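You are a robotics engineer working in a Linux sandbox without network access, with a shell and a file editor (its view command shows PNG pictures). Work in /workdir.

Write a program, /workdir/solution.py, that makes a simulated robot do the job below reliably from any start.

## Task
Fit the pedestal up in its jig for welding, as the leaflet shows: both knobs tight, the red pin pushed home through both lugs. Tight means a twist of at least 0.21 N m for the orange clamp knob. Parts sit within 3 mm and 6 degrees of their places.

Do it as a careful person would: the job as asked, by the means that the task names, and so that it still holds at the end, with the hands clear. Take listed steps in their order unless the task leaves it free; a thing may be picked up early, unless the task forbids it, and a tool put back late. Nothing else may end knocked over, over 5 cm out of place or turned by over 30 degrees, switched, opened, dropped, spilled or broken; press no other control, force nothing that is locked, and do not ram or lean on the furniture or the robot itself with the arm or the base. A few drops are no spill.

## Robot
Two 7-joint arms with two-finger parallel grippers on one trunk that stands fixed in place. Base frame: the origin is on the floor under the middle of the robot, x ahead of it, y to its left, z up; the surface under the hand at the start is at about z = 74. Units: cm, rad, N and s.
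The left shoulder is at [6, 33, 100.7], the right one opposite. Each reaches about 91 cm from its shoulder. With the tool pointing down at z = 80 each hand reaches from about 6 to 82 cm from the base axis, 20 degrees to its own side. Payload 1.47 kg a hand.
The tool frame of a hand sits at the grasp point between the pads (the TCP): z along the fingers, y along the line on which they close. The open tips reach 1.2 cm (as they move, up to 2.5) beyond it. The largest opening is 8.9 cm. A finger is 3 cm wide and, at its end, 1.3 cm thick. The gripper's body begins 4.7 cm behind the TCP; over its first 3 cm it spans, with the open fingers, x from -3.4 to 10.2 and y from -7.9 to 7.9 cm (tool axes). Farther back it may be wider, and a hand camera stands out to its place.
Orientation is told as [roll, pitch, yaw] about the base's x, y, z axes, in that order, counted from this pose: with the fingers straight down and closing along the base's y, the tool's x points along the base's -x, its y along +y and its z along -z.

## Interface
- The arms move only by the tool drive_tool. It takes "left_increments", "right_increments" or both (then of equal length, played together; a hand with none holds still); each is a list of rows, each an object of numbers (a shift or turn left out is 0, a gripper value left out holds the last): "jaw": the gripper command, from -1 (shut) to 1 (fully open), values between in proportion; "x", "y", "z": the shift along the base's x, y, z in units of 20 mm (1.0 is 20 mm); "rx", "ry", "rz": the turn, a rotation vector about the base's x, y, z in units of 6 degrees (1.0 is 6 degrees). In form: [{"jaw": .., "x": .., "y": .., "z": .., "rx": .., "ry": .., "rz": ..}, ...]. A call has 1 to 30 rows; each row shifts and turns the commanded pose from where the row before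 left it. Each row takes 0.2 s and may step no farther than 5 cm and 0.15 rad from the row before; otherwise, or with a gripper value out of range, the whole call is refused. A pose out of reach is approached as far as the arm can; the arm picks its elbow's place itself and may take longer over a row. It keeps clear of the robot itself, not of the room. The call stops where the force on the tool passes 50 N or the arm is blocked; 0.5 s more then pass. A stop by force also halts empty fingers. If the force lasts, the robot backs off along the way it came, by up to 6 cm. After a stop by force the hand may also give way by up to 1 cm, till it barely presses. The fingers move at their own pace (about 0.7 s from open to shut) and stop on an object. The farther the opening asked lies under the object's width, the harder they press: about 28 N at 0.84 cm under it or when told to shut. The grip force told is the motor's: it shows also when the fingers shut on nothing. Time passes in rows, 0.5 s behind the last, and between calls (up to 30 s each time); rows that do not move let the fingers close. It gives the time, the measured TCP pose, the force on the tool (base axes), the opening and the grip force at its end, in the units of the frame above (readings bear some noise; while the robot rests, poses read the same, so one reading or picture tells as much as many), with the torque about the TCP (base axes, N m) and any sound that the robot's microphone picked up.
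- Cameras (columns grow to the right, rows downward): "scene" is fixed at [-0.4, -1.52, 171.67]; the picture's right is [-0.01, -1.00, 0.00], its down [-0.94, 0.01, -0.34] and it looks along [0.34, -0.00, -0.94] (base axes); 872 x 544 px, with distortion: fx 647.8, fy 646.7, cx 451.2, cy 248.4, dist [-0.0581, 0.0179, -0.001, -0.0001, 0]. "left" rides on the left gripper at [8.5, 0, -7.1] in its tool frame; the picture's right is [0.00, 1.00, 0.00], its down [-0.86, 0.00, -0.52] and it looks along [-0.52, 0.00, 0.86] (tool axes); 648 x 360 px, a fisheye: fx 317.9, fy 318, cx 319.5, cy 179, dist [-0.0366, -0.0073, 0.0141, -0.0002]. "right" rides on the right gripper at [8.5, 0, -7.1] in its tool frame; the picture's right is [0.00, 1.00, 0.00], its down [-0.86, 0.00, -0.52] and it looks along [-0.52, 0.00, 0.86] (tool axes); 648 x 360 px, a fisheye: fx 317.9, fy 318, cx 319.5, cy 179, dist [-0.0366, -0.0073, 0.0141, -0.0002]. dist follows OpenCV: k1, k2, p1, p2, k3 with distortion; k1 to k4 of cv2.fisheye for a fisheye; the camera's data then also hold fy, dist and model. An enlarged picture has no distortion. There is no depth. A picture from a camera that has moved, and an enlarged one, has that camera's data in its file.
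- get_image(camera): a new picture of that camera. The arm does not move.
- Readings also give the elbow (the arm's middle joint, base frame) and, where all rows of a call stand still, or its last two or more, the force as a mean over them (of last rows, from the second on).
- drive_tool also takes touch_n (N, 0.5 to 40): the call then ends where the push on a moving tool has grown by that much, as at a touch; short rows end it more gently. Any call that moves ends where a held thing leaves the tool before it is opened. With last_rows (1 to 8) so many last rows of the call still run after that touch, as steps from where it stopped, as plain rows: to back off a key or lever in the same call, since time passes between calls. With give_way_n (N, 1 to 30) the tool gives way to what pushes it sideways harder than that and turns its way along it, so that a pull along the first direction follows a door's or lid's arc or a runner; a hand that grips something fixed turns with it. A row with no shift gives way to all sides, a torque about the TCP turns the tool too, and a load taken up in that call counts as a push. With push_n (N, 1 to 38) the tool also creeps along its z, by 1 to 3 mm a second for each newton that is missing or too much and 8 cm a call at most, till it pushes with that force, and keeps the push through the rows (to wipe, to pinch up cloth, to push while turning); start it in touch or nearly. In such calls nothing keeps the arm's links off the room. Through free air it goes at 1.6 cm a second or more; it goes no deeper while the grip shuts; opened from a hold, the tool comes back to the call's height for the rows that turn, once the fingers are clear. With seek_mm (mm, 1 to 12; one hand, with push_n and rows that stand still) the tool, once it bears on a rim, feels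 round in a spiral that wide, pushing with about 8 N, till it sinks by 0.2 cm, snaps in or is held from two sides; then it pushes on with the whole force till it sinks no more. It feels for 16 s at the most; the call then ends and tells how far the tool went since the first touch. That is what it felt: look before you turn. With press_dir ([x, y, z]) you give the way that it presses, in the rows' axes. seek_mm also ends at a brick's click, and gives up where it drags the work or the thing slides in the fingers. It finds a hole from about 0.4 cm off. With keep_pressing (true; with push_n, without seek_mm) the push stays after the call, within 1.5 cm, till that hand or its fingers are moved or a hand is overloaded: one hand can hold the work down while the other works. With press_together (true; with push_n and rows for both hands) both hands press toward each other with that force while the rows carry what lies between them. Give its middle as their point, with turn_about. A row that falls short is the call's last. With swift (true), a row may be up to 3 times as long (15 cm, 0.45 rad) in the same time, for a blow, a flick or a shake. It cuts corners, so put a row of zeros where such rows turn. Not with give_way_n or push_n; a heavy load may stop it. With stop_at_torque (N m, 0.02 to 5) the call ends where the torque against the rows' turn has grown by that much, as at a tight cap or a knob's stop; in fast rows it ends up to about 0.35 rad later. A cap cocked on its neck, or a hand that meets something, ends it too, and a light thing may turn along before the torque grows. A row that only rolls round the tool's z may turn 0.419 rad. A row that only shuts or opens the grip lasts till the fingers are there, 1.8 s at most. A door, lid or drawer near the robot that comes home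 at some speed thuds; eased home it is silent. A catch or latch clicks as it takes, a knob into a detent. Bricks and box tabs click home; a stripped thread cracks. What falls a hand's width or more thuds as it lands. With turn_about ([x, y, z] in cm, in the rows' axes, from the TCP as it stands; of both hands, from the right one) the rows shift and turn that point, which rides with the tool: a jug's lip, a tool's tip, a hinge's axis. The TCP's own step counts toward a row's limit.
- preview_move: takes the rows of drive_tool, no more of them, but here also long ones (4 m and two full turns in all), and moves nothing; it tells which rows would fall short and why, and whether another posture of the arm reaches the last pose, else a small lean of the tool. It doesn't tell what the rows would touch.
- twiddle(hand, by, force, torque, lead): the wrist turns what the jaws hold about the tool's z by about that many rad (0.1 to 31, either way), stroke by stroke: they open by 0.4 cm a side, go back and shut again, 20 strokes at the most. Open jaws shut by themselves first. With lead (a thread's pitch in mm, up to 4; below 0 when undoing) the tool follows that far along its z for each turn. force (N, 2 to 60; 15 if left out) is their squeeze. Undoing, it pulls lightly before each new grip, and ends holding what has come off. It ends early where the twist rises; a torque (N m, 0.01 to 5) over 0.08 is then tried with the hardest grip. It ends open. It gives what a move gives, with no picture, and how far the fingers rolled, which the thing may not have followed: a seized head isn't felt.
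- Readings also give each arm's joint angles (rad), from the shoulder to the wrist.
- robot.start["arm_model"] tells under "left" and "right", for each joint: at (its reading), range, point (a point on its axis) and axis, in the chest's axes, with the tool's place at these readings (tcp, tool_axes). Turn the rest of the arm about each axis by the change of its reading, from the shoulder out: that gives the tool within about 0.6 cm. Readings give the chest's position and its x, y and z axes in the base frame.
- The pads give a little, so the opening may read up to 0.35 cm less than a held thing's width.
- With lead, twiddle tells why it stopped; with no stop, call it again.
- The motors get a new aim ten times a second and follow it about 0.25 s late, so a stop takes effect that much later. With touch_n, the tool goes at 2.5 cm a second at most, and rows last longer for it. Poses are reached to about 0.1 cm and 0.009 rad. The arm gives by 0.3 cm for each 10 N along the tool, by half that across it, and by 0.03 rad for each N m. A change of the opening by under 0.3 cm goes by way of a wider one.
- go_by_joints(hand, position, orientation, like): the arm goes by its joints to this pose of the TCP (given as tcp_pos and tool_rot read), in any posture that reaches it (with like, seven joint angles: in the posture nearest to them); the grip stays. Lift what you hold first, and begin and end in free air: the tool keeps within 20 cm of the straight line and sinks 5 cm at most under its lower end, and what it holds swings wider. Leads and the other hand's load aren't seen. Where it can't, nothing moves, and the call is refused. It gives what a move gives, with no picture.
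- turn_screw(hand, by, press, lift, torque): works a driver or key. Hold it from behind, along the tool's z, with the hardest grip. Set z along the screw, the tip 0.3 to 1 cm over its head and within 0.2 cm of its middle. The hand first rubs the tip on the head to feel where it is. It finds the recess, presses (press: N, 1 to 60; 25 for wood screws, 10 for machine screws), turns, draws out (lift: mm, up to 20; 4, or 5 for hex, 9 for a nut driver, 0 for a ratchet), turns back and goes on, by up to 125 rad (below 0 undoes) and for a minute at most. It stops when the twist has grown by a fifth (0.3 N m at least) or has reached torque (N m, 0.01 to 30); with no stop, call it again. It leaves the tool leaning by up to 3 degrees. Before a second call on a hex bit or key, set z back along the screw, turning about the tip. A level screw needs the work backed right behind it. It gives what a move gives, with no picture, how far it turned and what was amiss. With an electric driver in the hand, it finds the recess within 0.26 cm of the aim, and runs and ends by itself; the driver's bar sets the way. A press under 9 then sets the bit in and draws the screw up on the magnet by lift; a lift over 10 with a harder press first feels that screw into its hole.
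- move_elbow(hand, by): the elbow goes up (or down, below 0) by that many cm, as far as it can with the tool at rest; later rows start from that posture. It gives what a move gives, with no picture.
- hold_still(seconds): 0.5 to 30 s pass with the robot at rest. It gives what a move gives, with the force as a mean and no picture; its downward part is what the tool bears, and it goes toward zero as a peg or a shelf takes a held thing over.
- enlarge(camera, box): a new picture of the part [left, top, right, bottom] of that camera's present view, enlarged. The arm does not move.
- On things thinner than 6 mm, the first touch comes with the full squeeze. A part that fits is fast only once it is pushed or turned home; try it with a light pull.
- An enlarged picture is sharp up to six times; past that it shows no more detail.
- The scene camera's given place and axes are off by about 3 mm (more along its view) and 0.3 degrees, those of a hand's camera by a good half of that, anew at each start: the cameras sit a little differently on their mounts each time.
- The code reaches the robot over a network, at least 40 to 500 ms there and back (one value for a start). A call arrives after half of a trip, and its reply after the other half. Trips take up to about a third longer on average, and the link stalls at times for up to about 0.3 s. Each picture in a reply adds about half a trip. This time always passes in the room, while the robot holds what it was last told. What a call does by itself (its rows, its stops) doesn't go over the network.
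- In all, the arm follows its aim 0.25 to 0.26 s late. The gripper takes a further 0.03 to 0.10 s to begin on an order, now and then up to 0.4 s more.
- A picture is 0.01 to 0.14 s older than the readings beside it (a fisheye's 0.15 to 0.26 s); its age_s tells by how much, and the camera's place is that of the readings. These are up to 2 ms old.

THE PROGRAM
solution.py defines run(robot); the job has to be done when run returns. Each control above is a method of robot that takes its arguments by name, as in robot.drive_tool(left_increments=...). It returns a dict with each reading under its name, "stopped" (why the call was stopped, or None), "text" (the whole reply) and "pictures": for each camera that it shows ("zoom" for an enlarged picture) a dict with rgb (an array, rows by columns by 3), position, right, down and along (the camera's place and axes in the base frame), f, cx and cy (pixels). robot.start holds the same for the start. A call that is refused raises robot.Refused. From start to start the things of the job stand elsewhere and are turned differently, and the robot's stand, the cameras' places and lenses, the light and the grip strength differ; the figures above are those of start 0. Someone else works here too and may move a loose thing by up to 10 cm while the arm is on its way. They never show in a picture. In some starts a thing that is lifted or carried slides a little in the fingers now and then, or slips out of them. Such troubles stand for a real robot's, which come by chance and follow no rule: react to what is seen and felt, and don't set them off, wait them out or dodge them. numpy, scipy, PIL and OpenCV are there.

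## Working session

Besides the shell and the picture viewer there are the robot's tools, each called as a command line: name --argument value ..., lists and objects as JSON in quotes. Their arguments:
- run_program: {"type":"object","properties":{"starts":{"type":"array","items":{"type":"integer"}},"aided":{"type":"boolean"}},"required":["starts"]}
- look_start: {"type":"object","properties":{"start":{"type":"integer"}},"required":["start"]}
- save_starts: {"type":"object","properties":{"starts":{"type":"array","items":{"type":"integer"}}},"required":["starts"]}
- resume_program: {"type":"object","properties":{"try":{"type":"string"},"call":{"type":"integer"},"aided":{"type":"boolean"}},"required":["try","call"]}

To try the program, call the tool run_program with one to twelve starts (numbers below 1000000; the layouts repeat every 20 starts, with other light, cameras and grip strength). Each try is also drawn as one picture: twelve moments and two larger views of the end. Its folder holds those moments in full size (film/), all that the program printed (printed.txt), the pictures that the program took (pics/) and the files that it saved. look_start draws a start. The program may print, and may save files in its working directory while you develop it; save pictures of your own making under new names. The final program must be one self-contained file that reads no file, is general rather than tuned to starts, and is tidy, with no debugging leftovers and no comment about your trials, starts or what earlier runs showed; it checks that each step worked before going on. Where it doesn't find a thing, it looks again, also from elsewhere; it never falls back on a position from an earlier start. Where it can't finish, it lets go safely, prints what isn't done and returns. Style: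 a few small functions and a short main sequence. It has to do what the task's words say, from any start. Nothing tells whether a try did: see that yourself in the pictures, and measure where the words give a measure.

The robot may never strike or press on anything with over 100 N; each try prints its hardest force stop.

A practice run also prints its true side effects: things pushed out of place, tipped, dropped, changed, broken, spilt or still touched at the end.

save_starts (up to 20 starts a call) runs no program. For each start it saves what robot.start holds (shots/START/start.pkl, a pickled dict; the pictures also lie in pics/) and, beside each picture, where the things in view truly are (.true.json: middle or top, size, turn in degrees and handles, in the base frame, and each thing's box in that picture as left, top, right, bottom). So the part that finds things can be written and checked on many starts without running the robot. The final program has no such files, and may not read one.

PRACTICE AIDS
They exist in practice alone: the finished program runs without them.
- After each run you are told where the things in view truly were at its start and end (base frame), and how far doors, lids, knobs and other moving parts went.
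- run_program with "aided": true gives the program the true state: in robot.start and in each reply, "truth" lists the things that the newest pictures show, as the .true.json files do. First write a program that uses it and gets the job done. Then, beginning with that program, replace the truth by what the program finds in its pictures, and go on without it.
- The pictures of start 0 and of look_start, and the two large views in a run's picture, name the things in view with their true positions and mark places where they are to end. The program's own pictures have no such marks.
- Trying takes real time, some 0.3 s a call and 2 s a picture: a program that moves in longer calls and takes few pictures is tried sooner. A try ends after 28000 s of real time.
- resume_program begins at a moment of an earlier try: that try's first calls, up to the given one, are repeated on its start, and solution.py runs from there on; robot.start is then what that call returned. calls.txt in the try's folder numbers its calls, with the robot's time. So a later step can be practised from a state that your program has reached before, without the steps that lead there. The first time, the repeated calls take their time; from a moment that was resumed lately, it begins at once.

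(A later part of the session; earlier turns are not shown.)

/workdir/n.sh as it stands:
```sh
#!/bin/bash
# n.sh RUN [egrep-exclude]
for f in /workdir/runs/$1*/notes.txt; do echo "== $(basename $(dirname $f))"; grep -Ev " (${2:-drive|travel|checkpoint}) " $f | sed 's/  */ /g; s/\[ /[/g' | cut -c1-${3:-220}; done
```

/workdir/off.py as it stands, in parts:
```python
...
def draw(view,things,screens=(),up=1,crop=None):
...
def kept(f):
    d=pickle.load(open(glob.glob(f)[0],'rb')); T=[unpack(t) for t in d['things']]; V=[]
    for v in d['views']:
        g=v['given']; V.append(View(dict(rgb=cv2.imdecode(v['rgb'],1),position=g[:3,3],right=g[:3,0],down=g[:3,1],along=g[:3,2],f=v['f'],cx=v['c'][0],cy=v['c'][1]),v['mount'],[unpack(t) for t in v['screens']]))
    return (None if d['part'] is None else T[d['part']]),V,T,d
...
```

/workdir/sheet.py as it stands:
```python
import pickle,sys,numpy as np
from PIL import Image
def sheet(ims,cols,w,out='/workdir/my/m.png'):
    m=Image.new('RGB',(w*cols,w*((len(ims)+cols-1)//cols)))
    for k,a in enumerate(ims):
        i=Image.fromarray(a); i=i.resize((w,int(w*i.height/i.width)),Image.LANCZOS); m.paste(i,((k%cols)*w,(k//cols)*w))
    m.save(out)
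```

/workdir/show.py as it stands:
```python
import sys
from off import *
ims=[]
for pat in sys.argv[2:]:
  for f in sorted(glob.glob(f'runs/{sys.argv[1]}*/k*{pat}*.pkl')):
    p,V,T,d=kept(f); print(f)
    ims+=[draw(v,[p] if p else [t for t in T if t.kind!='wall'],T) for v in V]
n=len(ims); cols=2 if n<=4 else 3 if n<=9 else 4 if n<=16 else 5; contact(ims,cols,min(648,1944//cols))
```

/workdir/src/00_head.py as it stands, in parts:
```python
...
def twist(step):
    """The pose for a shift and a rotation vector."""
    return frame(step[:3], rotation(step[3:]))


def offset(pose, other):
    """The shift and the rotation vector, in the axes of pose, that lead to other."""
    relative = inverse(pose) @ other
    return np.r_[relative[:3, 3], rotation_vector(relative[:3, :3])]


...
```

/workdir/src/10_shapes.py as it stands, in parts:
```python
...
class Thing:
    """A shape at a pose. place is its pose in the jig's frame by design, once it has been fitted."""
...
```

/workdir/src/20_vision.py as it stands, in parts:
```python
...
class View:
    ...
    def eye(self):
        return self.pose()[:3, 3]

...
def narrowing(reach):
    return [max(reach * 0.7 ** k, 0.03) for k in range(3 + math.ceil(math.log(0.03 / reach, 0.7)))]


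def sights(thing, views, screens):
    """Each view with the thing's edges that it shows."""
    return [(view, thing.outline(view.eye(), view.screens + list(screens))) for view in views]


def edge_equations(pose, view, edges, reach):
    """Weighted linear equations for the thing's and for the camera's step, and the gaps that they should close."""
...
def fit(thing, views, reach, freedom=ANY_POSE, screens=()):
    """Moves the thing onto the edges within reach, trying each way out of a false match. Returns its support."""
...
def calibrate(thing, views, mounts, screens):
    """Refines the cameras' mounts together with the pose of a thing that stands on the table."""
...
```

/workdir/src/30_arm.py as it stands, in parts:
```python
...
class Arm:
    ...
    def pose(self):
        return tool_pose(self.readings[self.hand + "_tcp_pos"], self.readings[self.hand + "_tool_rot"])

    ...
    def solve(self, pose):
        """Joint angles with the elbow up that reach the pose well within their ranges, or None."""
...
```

```bash
cd /workdir && ./n.sh 020 drive 420
```

```text
== 020_start0
#2 t7 c1 go [42 -25 105] [0. 0. 2.5] [0.218 -0.375 0. 2.175 0. 1.342 0.86 ] [-0.016 0. 0.014 -0.002 0.005 0.002 -0.005] [0.008 0.044 -0.02 -0. -0. -0.001] 3.100 t: 6.9 | left_tcp_pos: [41.99, 36.02, 112.0] | left_tool_rot: [0.0, 0.0, 3.142] | left_force: [0.5, -0.8, -0.2] | left_ft_torque: [-0.01, 0.0, 0.03] | left_width: 8.86 | left_grasp_force: 0.1 | left_joint angles: [-0.073, -0.379, -0.007, 1.977, -0.003, 1.543,
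#3 t9 c1 go [42 -25 105] [0. 0. 2.5] [0.832 -0.438 -0.5 2.169 -0.209 1.367 1.058] [-0.418 0.047 0.336 0.004 0.143 -0.02 -0.14 ] [0.096 0.228 -0.4 0.005 0.007 0.001] 2.400 : 1 | stopped (right hand): the arm was blocked (forearm on something outside); the commanded pose is now the measured one
#4 t13 c1 go [42 -15 95] [0. 0. -1.5] [0.463 -0.204 0. 2.309 0. 1.036 -1.178] [0.02 0.005 -0.019 -0.005 -0.007 0.004 0.005] [0.027 0.042 -0.01 0.002 -0.003 0.001] 3.300 : 1
#5 t15 c1 dr [0.483 -0.199 -0.019 2.304 -0.007 1.04 -1.173] [0.484 -0.038 -0.021 2.455 -0.001 0.725 -1.177] [0.478 -0.044 -0.016 2.463 0.002 0.717 -1.178]
#6 t17 c1 dr [0.478 -0.044 -0.016 2.463 0.002 0.717 -1.178] [0.478 -0.204 -0.015 2.309 -0.003 1.036 -1.175] [0.471 -0.204 -0.012 2.311 0. 1.03 -1.178]
#7 t20 c1 dr [0.471 -0.204 -0.012 2.311 0. 1.03 -1.178] [0.567 0.131 0.021 1.933 -0.003 1.078 -2.551] [0.548 0.138 0.044 1.925 -0.007 1.086 -2.557]
#8 t24 c1 dr [0.548 0.138 0.044 1.925 -0.007 1.086 -2.557] [0.634 -0.316 0.034 2.413 0.012 1.045 -3.981] [-0.681 0.873 1.684 1.925 -0.885 1.417 -2.079]
#9 t26 c1 dr [-0.681 0.873 1.684 1.925 -0.885 1.417 -2.079] [-0.837 1.269 2.039 2.302 -1.062 1.294 -3.068] [-0.644 0.869 1.698 1.927 -0.895 1.401 -2.121]
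#10 t32 c1 go [37 -3 86] [0. 0. 1.57] [0.769 0.029 0. 2.342 0. 0.771 2.341] [-0.153 0.002 0.15 -0.002 -0.002 -0. 0.001] [0.05 -0.02 0.06 -0.003 -0.002 0.003] 6.000 : 3
#11 t33 c1 go [37 -3 83] [0. 0. 1.57] [0.769 0.092 0. 2.368 0. 0.682 2.341] [-0.153 0.004 0.15 -0.005 -0.017 0.002 0.013] [-0.04 -0.06 -0.03 -0.003 -0.002 0.003] 1.100 : 3
#12 t34 c1 go [37 -6 81] [0. 0. 1.57] [0.716 0.083 0. 2.455 0. 0.604 2.288] [-0.131 -0.001 0.129 -0.003 -0.012 0.003 0.009] [0.01 -0.02 -0.08 -0.002 -0.003 0.003] 1.200 : 3
#13 t35 c1 go [37.3 -6. 81. ] [0. 0. 1.57] [0.711 0.089 0. 2.446 0. 0.606 2.283] [-0.128 0.004 0.126 -0.001 -0.014 0.001 0.01 ] [0.02 -0.01 0.07 -0.003 -0.002 0.003] 1.000 : 3
#14 t41 c1 go [37 -17 78] [0 0 0] [0.476 -0.001 0. 2.686 0. 0.456 -2.665] [-0.197 0.015 0.19 -0.033 -0.035 -0.009 0.082] [-1.61 0.46 -0.52 -0.003 -0.03 0.058] 6.500 : 3
#15 t43 c1 go [37. -17. 76.5] [0 0 0] [0.476 0.052 0. 2.689 0. 0.401 -2.665] [-0.207 -0.015 0.187 -0.026 0.033 -0.001 -0.012] [-1.74 0.3 -1.24 -0.036 -0.027 0.04 ] 1.200 : 3
#16 t44 c1 go [30. -17. 76.5] [0 0 0] [0.588 -0.118 0. 2.895 0. 0.364 -2.554] [-0.31 0.128 0.187 -0.193 -0.007 -0.004 -0.005] [-8.35 0.25 -1.49 -0.035 -0.061 0.113] 1.300 : 4, the hardest at 66 N | stopped (right hand): the force on the tool passed its limit at 66 N (the readings are from after the stop); the commanded pose is now the measured one
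#17 t47 c1 go [30 -17 95] [0 0 0] [0.587 -0.63 0. 2.647 0. 1.124 -2.554] [-0.14 0.077 0.126 0.02 0.052 -0.12 -0.055] [-1.81 0.38 2.3 0.007 -0.03 0.007] 2.700 : 5, the hardest at 66 N | stopped (right hand): the arm was blocked (forearm on something outside); the commanded pose is now the measured one
#18 t50 c1 go [60 0 105] [0 0 0] [0.548 0.634 0. 0.915 -0. 1.592 -2.593] [-0.035 -0. 0.063 0.003 -0.033 -0.004 0.013] [-0.02 -0.02 0.02 -0.005 0. -0.002] 2.900 : 5, the hardest at 66 N
#19 t51 c2 go [66 0 93] [0 0 0] [0.502 0.872 0. 0.861 -0. 1.409 -2.639] [-0.003 0.001 0.005 -0.002 -0.003 0.003 0.002] [0.05 0. -0.03 0. 0.002 0. ] 1.300 : 5, the hardest at 66 N
#20 t52 c2 go [67 0 87] [0 0 0] [0.495 0.935 0. 0.922 -0. 1.285 -2.646] [-0.006 0. 0.014 0.001 -0.01 -0.002 0.004] [0. -0.04 0.06 0. 0. 0. ] 1.300 : 5, the hardest at 66 N
#21 t54 c2 go [45 -10 105] [0 0 0] [0.532 -0.092 0. 1.904 0. 1.329 -2.609] [-0.066 -0.002 0.063 0.004 0.005 -0.004 -0.006] [0.04 -0.05 0.01 0. -0.002 0. ] 2.300 : 5, the hardest at 66 N
#21 t54 c2 END
```

```bash
cd /workdir && grep -E " (pin|in hand|placed|SETBACK|located|grasp|shut) " runs/019_start5/notes.txt | sed 's/  */ /g' | awk -F'[# ]' '$2>440 && $2<600' | cut -c1-130; echo; grep -E " (in hand|placed|SETBACK|lowered|located|over|down|shut) " runs/019_start0/notes.txt | sed 's/  */ /g' | awk -F'[# ]' '$2>230 && $2<330' | cut -c1-170;  grep -E " placed " runs/019_start0/notes.txt | sed 's/  */ /g'| cut -c1-170
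```

```text
#444 t969 c123 placed lug [ 0.021 0.027 -0.023 0.012 -0.004 -0.005] 0.908
#453 t981 c124 located pin [ 50.193 -37.106 75.966] 0.485
#457 t986 c125 over pin [ 50.204 -37.104 75.988] 0.357
#459 t989 c125 grasp right 0.000 [-0.044 -0.113 -1.507]
#462 t994 c125 shut 2.370 [-0.156 0.077 -0.056 -0.003 -0.001 0.01 ]
#469 t1000 c126 in hand pin [ 0.247 -0.023 -0.157 0.014 -0.12 0.003] 0.452
#473 t1006 c126 pin 7.820 [-0.1 -0. -0.2]
#475 t1009 c126 pin 7.600 [1.7 0.3 4.2]
#477 t1012 c126 pin 7.950 [ 0.1 -0.1 -0.4]
#479 t1016 c126 pin 7.590 [ 0.9 -0.3 1.1]
#481 t1019 c126 pin 7.580 [0.9 0.2 1. ]
#483 t1022 c126 pin 7.560 [ 1.2 -0.1 0.4]
#485 t1026 c126 pin 7.540 [3.1 0.1 0.1]
#487 t1029 c126 pin 6.920 [ 2.3 0.8 -0.5]
#489 t1032 c126 pin 6.560 [ 1.6 -0.1 0.1]
#491 t1035 c126 pin 6.060 [ 0. -0.1 -0.3]
#493 t1038 c126 pin 5.540 [ 0.2 0. -0.3]
#495 t1041 c126 pin 5.380 [1.4 0. 1.2]
#497 t1045 c126 pin 5.370 [ 1.4 -0.2 1.8]
#499 t1048 c126 pin 5.350 [1.2 0.3 2.4]
#501 t1051 c126 pin 5.380 [ 0.7 -0.5 2.9]
#503 t1054 c126 pin 5.350 [0.8 0.5 2.2]
#505 t1058 c126 pin 5.370 [1. 0.3 2.4]
#507 t1061 c126 pin 5.350 [ 0.4 -0. 3.1]
#509 t1064 c126 pin 5.350 [ 0.9 -0.1 2.9]
#511 t1068 c126 pin 5.350 [ 0.7 -0.1 2.4]
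#513 t1071 c126 pin 5.330 [1. 0.3 2.5]
#515 t1074 c126 pin 5.320 [ 0.5 -0.2 3. ]
#517 t1078 c126 pin 5.290 [1.1 0.2 2.7]
#519 t1081 c126 pin 5.270 [0.9 0.3 3.1]
#521 t1084 c126 pin 5.270 [ 1. -0.1 2.9]
#523 t1088 c126 pin 5.280 [ 1.1 -0.5 3.1]
#525 t1091 c126 pin 5.220 [2.2 0. 7.6]
#527 t1094 c126 pin 5.270 [ 0.8 -0.3 1.5]
#529 t1097 c126 pin 5.250 [1. 0.1 2.1]
#531 t1100 c126 pin 5.230 [0.7 0.1 2.7]
#533 t1104 c126 pin 5.160 [1.9 0.1 2.3]
#535 t1107 c126 pin 5.670 [ 0.1 0.3 -0.4]
#537 t1110 c126 pin 6.080 [ 0.7 -0.2 -0.1]
#539 t1114 c126 pin 6.560 [ 0.2 0. -0.2]
#541 t1116 c126 pin 6.690 [ 1.3 -0.1 -0.2]
#546 t1119 c127 in hand pin [ 0.286 -0.017 0.014 -0.003 -0.018 0.001] 0.380
#546 t1119 c127 in hand pin [ 0.11 -0.036 0.346 -0.017 -0.304 -0.004] 0.611
#550 t1126 c127 pin 6.610 [-0.1 -0.1 0. ]
#552 t1130 c127 pin 6.180 [-0.1 -0.2 -0.1]
#554 t1133 c127 pin 5.590 [-0.3 -0.2 -0.1]
#556 t1136 c127 pin 5.190 [ 3.1 -0. 1.3]
#558 t1139 c127 pin 4.670 [-0.1 -0.2 0. ]
#560 t1142 c127 pin 4.050 [ 0.1 -0.1 -0.1]
#562 t1146 c127 pin 3.640 [-0. -0. -0.4]
#564 t1149 c127 pin 3.060 [-0.3 -0.5 -0.1]
#566 t1152 c127 pin 2.550 [ 0.1 -0.2 -0.2]
#568 t1155 c127 pin 2.050 [ 0. -0.1 0. ]
#570 t1158 c127 pin 1.630 [ 0.1 0. -0.5]
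#572 t1162 c127 pin 1.280 [0.2 0.4 2.8]
#574 t1165 c127 pin 0.870 [2.4 0.5 7. ]
#576 t1168 c127 pin 1.250 [ 0.7 -0.2 3.7]
#578 t1171 c127 pin 1.640 [-0.3 -0.2 -0.1]
#580 t1174 c127 pin 1.240 [1. 0.6 2.9]
#582 t1177 c127 pin 1.050 [1.7 0.5 6.9]
#583 t1179 c127 pin 1.050 [1.6 0.4 6.5]
#585 t1182 c127 pin 0.540 [3.1 0.2 7.9]
#587 t1185 c127 pin 0.650 [1.2 0.4 4.9]
#587 t1185 c127 SETBACK the pin is stuck

#234 t759 c97 in hand web [-0.22 -0.227 0.036 0.012 -0.006 -0. ] 0.724
#237 t763 c97 lowered [0.039 0.056 0.461] stopped in row 4 (right hand): [ 0.3 0.8 -1.7] [-0.03 0. 0. ]
#242 t768 c97 in hand web [ 0.032 0.008 0.023 -0.008 0.008 0.004] 0.757
#245 t772 c97 lowered [0.051 0.086 0.449] stopped in row 4 (right hand): [-1. 0.2 -0.5] [0.01 0. 0.01]
#250 t776 c98 in hand web [-0.049 -0.019 0.019 0.003 -0.003 -0.004] 0.791
#253 t781 c98 lowered [0.036 0.056 0.42 ] stopped in row 4 (right hand): [ 0.3 -1.3 0.3] [ 0. -0.01 0.01]
#258 t785 c98 in hand web [ 0.045 0.01 -0.014 -0.004 0.004 0.003] 0.777
#261 t790 c98 lowered [-0.038 -0.045 0.44 ] stopped in row 4 (right hand): [ 0.4 0.3 -1.9] [ 0.06 0.01 -0.01]
#266 t794 c99 in hand web [-0.023 -0.052 0.022 -0.004 -0.005 0.005] 0.735
#269 t799 c99 lowered [0.09 0.087 0.399] stopped in row 4 (right hand): [ 0.1 -0.3 -0.3] [ 0.01 -0.01 -0.01]
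#274 t803 c99 in hand web [-0.011 0.049 -0.024 0.004 0.005 -0.005] 0.789
#277 t808 c99 lowered [0.077 0.072 0.447] stopped in row 4 (right hand): [-0.2 -0.6 -0.6] [0.03 0. 0.02]
#282 t812 c100 in hand web [ 0.017 0.008 0.025 0.001 -0.002 -0.002] 0.759
#285 t817 c100 lowered [-0.003 -0.001 0.465] stopped in row 4 (right hand): [ 0.4 0.6 -1.6] [ 0.02 0.02 -0.04]
#290 t821 c100 in hand web [-0.02 -0.002 -0.011 -0.003 0.003 -0. ] 0.780
#293 t826 c100 lowered [-0.049 -0.009 -0.077] None [ 0.7 -0.4 -0.2] [-0.05 0.03 -0.03]
#300 t834 c101 placed web [-0.147 -0.072 0.054 -0.008 -0.004 0. ] 0.821
#310 t853 c103 located web [52.434 17.944 77.447] 0.644
#314 t860 c105 over web [52.51 17.966 77.44 ] 0.705
#318 t868 c105 down [ 0.014 -0.05 -0.01 0.002 0.004 -0.003] None
#319 t869 c105 shut 0.480 [ 0.024 -0.03 0. 0.002 -0.006 -0.002]
#326 t879 c106 in hand web [-0.217 -0.778 0.046 0.002 -0.002 0.001] 0.840
#329 t884 c106 lowered [0.093 0.068 0.389] stopped in row 4 (right hand): [0.6 0.1 0.6] [ 0.01 -0.01 -0.02]
#102 t227 c81 placed foot plate [-0.172 -0.11 -0.137 0.012 -0.005 0.004] 0.787
#128 t280 c83 placed foot plate [ 0.013 -0.021 0.004 0.009 -0. 0. ] 0.763
#171 t508 c89 placed knob [-0.001 -0.024 0. 0.013 -0.013 0.001] 0.647
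#209 t722 c94 placed knob [-0.013 -0.038 -0.047 0.011 -0.027 0. ] 0.776
#300 t834 c101 placed web [-0.147 -0.072 0.054 -0.008 -0.004 0. ] 0.821
#411 t1003 c112 placed web [-0.001 0.002 0.039 -0.005 -0.006 -0.004] 0.692
#411 t1003 c113 placed foot plate [-0.029 -0.033 0.03 0.002 -0.005 -0.001] 0.742
#411 t1003 c113 placed knob [ 0.04 0.005 0.009 0.001 -0.011 -0.001] 0.723
#411 t1003 c114 placed knob [-0. 0.006 0.026 0.007 0.007 -0.003] 0.727
#479 t1111 c120 placed web [-0.171 -0.216 0.056 -0.003 -0.005 -0.006] 0.888
#514 t1165 c124 placed rib [-0.045 0.036 -0.063 0.032 0.006 0.002] 0.830
#549 t1219 c128 placed rib [-0. -0.082 0.011 -0.001 -0.019 0.006] 0.847
#651 t1307 c146 placed top plate [ 0.045 -0.027 0.046 0.013 -0.002 0.001] 0.789
```

```bash
cd /workdir && grep -E " (located|over|grasp|down|shut|SETBACK) " runs/019_start6/notes.txt | sed 's/  */ /g' | awk -F'[# ]' '$2>90 && $2<250' | cut -c1-190
```

```text
#107 t226 c86 located knob [ 33.99 -26.358 75.597] 0.665
#111 t230 c87 over knob [ 33.993 -26.38 75.607] 0.635
#113 t233 c87 grasp right 0.000 [ 0. 0. -0.636]
#115 t237 c87 down [-0.02 0.002 -0.264 -0.003 0.002 0.001] stopped in row 11 (right hand): the force on the tool changed by as much as was asked; the commanded pose now lies on the row's lin
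#115 t237 c87 SETBACK the fingers met something beside the knob
#146 t299 c91 located knob [ 29.398 -18.993 75.602] 0.675
#150 t305 c93 over knob [ 29.38 -18.976 75.602] 0.653
#152 t308 c93 grasp right 0.000 [ 0. 0. -3.001]
#154 t312 c93 down [-0.092 0.002 -0.008 -0.002 0.002 -0.003] None
#155 t313 c93 shut 3.100 [-0.073 0.014 -0.018 -0.002 0.004 -0.003]
#186 t508 c96 located knob [ 34.04 -26.36 75.608] 0.709
#190 t513 c97 over knob [ 34.022 -26.355 75.597] 0.593
#192 t516 c98 grasp right 0.000 [-0. -0. -3.101]
#194 t520 c98 down [ 0.076 0.038 0.017 -0.003 -0.002 -0. ] None
#195 t522 c98 shut 3.130 [ 0.086 0.039 -0.003 -0.002 0. -0. ]
#224 t713 c101 located web [57.465 -3.973 77.442] 0.715
#228 t719 c102 over web [57.441 -3.973 77.457] 0.874
#230 t722 c102 grasp right 0.000 [ 0. 0. -1.571]
#232 t726 c102 down [ 0.043 -0.041 0.177 0.002 0.002 -0.004] None
#233 t727 c102 shut 0.460 [ 0.033 -0.001 0.027 0. 0.002 -0.002]
#236 t731 c102 SETBACK the web slipped out of the fingers
```

```bash
cd /workdir && python3 show.py 019_start5 loc_pin pick_pin held_pin
```

```text
runs/019_start5/k046_loc_pin.pkl
runs/019_start5/k047_pick_pin.pkl
runs/019_start5/k048_held_pin.pkl
runs/019_start5/k049_held_pin.pkl
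```

View /workdir/my/m.png

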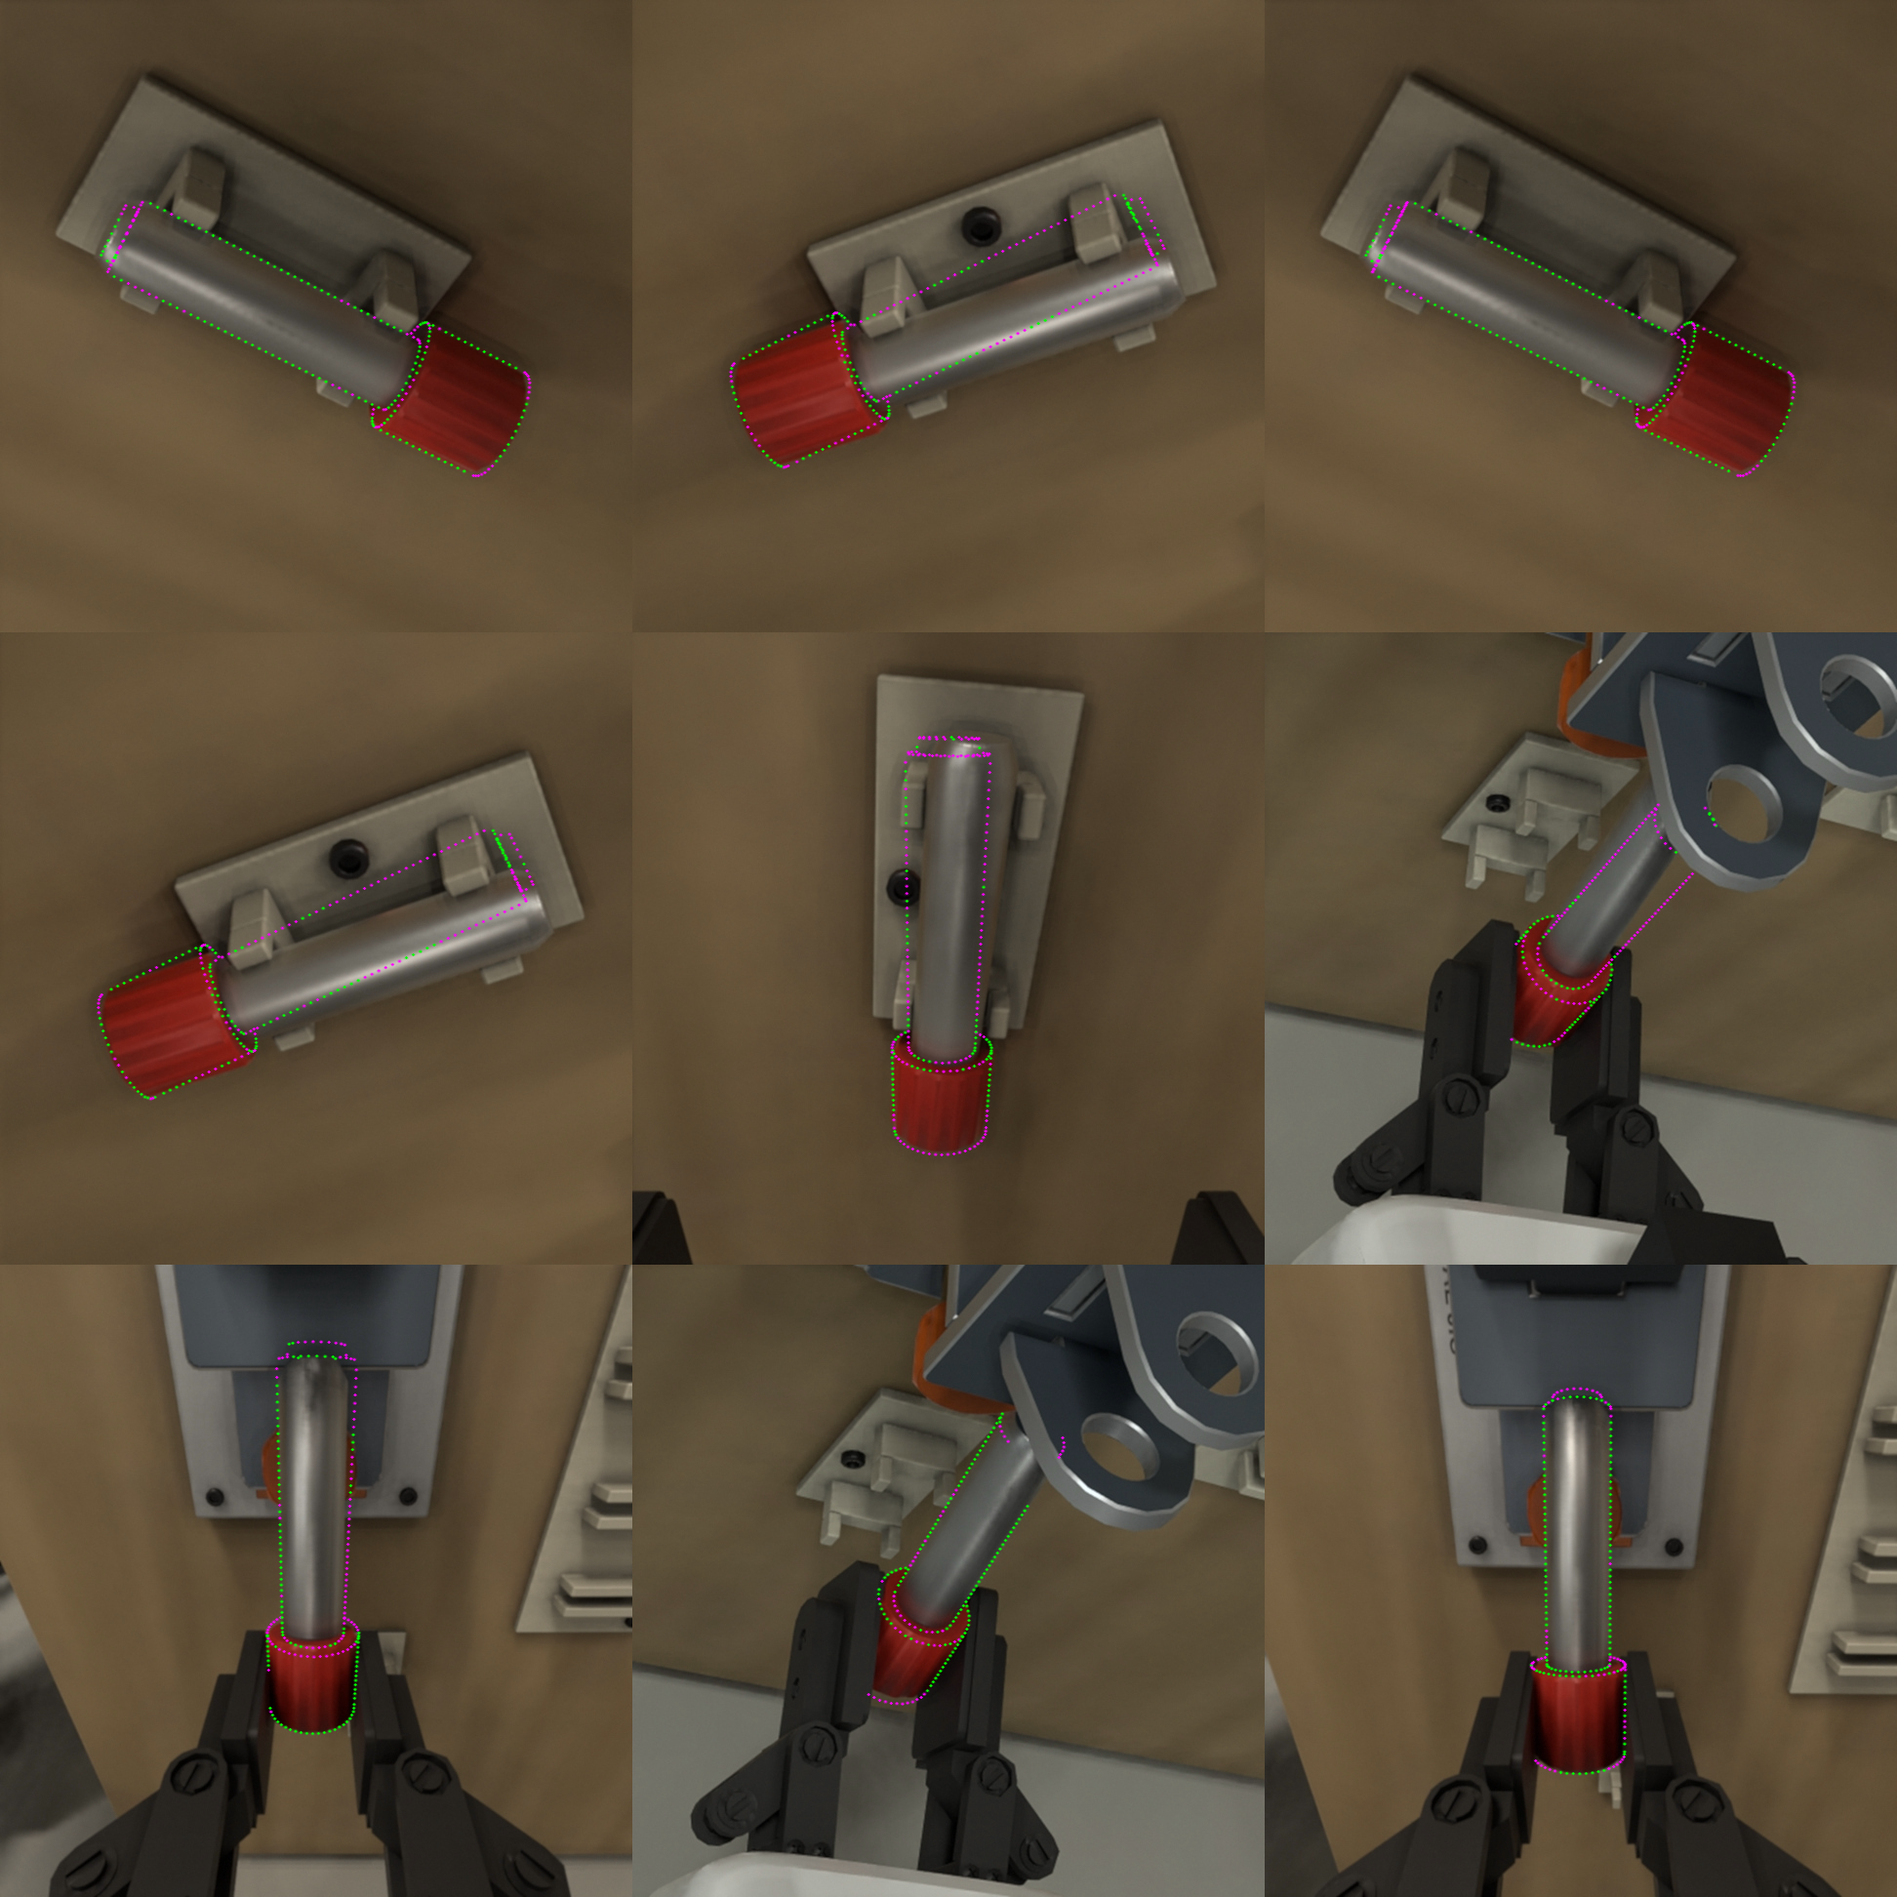

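```bash
cd /workdir && cat > t14.py <<'E'
from off import *
ims=[]
for f in ('k007*','k020*','k027*'):
    p,V,T,d=kept('runs/019_start0/'+f)
    ref=[t for t in T if t.kind=='jig' or t.place is not None or t is p]
    for v in V:
        ims.append(draw(v,ref,T))
        j=[t for t in T if t.kind=='jig'][0]; q=Thing('jig',j.pose.copy()); s=fit(q,[v],.2,(.3,.3,.005,1e-4,1e-4,1e-4),[t for t in T if t is not j]); print(f,offset(j.pose,q.pose)[:3],s,v.eye())
contact(ims,3,560)
E
python3 t14.py; grep " jig " runs/019_start*/notes.txt | grep -v find | cut -c1-250
```

```text
k007* [-0.009  0.029  0.   ] 0.6784039492734153 [ 22.335  22.528 102.66 ]
k007* [-0.002 -0.06   0.   ] 0.8586227674191311 [35.908  3.654 90.434]
k020* [-0.064 -0.014  0.   ] 0.726877306876813 [ 22.424  22.388 102.63 ]
k020* [ 0.013 -0.069  0.   ] 0.8431516680977823 [38.314  5.724 90.954]
k027* [-0.075 -0.009  0.   ] 0.753337599309532 [ 22.424  22.398 102.63 ]
k027* [-0.058 -0.029  0.   ] 0.7220158939632565 [38.584  5.404 94.224]
runs/019_start0/notes.txt:#59 t115 c26 jig [36.967 -3.008 76.357] 0.789 [-0.006 -0.07   0.011 -0.001 -0.001 -0.002] [-0.037  0.205 -0.143 -0.001 -0.    -0.004]
runs/019_start5/notes.txt:#57 t117 c32 jig [ 46.987 -12.991  76.355] 0.664 [0.017 0.057 0.082 0.002 0.001 0.001] [-0.048 -0.089 -0.061  0.    -0.001  0.002]
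runs/019_start6/notes.txt:#57 t118 c26 jig [ 42.022 -12.926  76.354] 0.735 [-0.01   0.226 -0.265 -0.002  0.001  0.003] [ 0.042  0.049  0.024  0.002 -0.001 -0.003]
```

View /workdir/my/m.png

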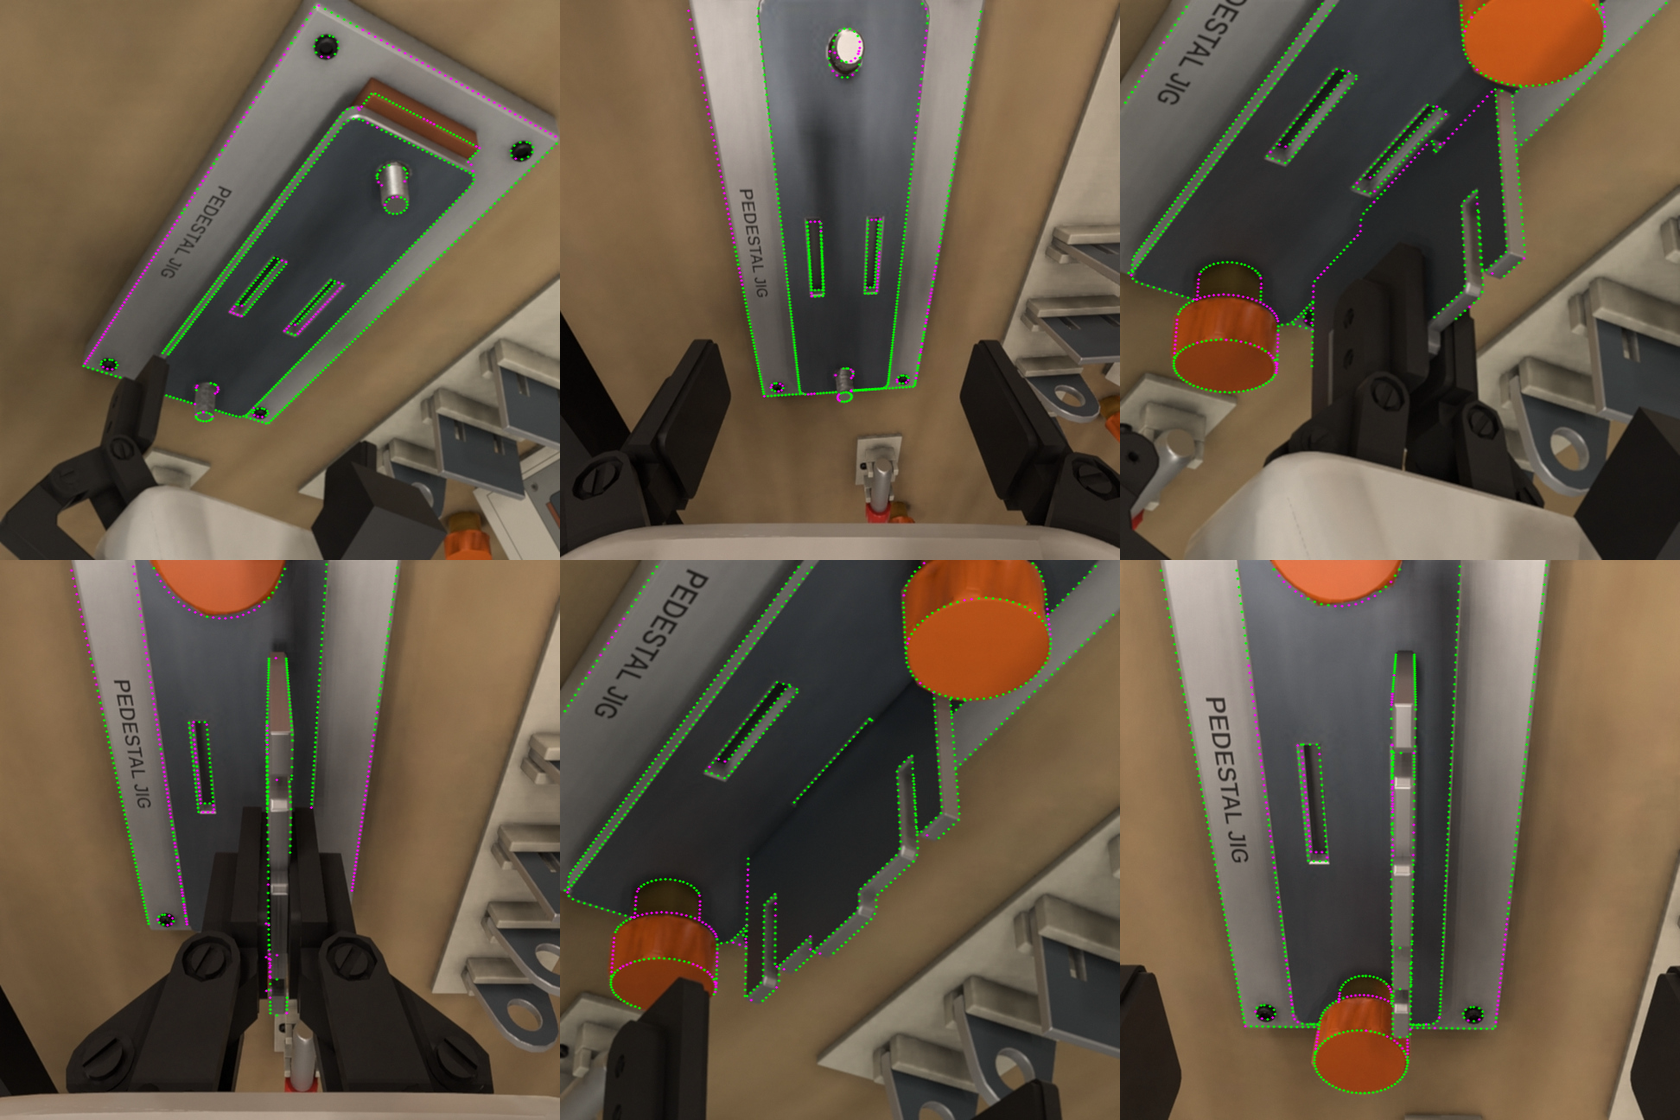

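```bash
cd /workdir && cat > t15.py <<'E'
from off import *
import sys
def resid(j,V):
    out=[]
    for v in V:
        e=sights(j,[v],[])[0][1]; g0=v.given.copy()
        for sc in narrowing(.15)+[.03]*2:
            _,r,g=edge_equations(j.pose,v,e,sc); P=np.diag(1/np.array([.3,.3,.001,1e-5,1e-5,1e-5])); r=np.vstack([r,P]); g=np.r_[g,P@offset(v.given,g0)]
            v.given=v.given@twist(np.linalg.solve(r.T@r,r.T@g))
        out.append(offset(g0,v.given)[:2]); v.given=g0
    return np.array(out)
for run in sys.argv[1:]:
    j,V,T,d=kept(f'runs/{run}/k*_jig_jig*'); M=[V[0].mount,V[-1].mount]
    for v in V: v.screens+=T; v.mount=M[0] if np.allclose(v.mount,M[0]) else M[1]
    W=[]
    for f in sorted(glob.glob(f'runs/{run}/k*_placed*')+glob.glob(f'runs/{run}/k*_held*'))[:8]:
        p,U,T2,_=kept(f)
        for v in U: v.screens+=[t for t in T2 if t.kind!='jig']; v.mount=M[0] if np.allclose(v.mount,M[0]) else M[1]
        W+=U
    print(run,j.pose[:3,3],*[offset(np.eye(4),m) for m in M]); r=resid(j,V+W); print(r.T.round(2))
    calibrate(j,V+W[:4],M,[]); print(j.pose[:3,3],*[offset(np.eye(4),m) for m in M]); r=resid(j,V+W); print(r.T.round(2))
E
python3 t15.py 019_start0 019_start5 019_start6
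```

```text
019_start0 [36.967 -3.008 76.357] [-0.006 -0.07   0.011 -0.001 -0.001 -0.002] [-0.037  0.205 -0.143 -0.001 -0.    -0.004]
[[ 0.01  0.   -0.04 -0.01  0.02  0.    0.   -0.04  0.05 -0.02  0.03 -0.06  0.01 -0.11 -0.   -0.06 -0.   -0.08 -0.02 -0.04  0.01 -0.06  0.02 -0.07]
 [-0.01  0.01  0.01  0.    0.01 -0.01 -0.    0.01  0.01 -0.01 -0.01  0.   -0.04 -0.02 -0.05 -0.01 -0.04 -0.01 -0.04 -0.02 -0.04 -0.01 -0.05 -0.1 ]]
[36.965 -3.009 76.352] [-0.09  -0.044 -0.001 -0.     0.002 -0.003] [-0.089  0.218 -0.121 -0.001  0.002 -0.005]
[[ 0.01  0.01 -0.03 -0.01  0.02  0.    0.01 -0.04  0.03  0.    0.02 -0.02 -0.01 -0.07 -0.02 -0.01 -0.02 -0.05 -0.03 -0.02 -0.01 -0.06 -0.   -0.04]
 [-0.01  0.02  0.02  0.01  0.   -0.01 -0.01  0.    0.   -0.   -0.01 -0.01 -0.04 -0.04 -0.05 -0.02 -0.04  0.   -0.04 -0.03 -0.03 -0.16 -0.04 -0.14]]
019_start5 [ 46.987 -12.991  76.355] [0.017 0.057 0.082 0.002 0.001 0.001] [-0.048 -0.089 -0.061  0.    -0.001  0.002]
[[ 0.05  0.01 -0.01 -0.   -0.    0.02 -0.01 -0.03 -0.04  0.03 -0.04  0.04 -0.08 -0.01 -0.08  0.   -0.02  0.01 -0.04 -0.01 -0.06 -0.02 -0.04  0.02]
 [ 0.04 -0.01 -0.   -0.01  0.    0.02 -0.   -0.04 -0.02 -0.03 -0.03 -0.05 -0.05  0.01 -0.06 -0.02 -0.07  0.01 -0.08  0.03 -0.03  0.04 -0.06 -0.16]]
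[ 46.986 -12.988  76.339] [ 0.059  0.012  0.076  0.    -0.    -0.   ] [-0.102  0.015 -0.225  0.003 -0.     0.   ]
[[ 0.03  0.01 -0.01 -0.    0.   -0.01  0.   -0.    0.02  0.   -0.01  0.01 -0.04 -0.04 -0.03 -0.01 -0.02 -0.01 -0.03 -0.03 -0.01 -0.04 -0.02  0.  ]
 [ 0.03 -0.    0.   -0.    0.01  0.01 -0.   -0.03  0.   -0.    0.   -0.02 -0.02  0.01 -0.04 -0.01 -0.02  0.02 -0.02  0.04 -0.01  0.05 -0.03 -0.19]]
019_start6 [ 42.022 -12.926  76.354] [-0.01   0.226 -0.265 -0.002  0.001  0.003] [ 0.042  0.049  0.024  0.002 -0.001 -0.003]
[[ 0.02 -0.01  0.    0.02 -0.01 -0.01  0.01  0.01  0.01  0.11 -0.04  0.04 -0.07 -0.01 -0.04  0.01 -0.04  0.04  0.    0.02]
 [ 0.02 -0.01 -0.    0.01  0.   -0.01  0.01 -0.01 -0.   -0.01 -0.03  0.01 -0.01 -0.08 -0.01 -0.   -0.06 -0.09 -0.05 -0.06]]
[ 42.021 -12.945  76.344] [ 0.147  0.106 -0.14  -0.006 -0.003  0.002] [ 0.008  0.001  0.172  0.001 -0.    -0.003]
[[-0.01  0.01 -0.02  0.03  0.   -0.01  0.01 -0.    0.01  0.    0.    0.01 -0.1  -0.07 -0.1  -0.   -0.08 -0.05 -0.06 -0.07]
 [ 0.   -0.03  0.   -0.01  0.    0.    0.02 -0.02 -0.02 -0.01 -0.02 -0.01 -0.02 -0.04 -0.03 -0.05 -0.02 -0.05 -0.02 -0.03]]
```

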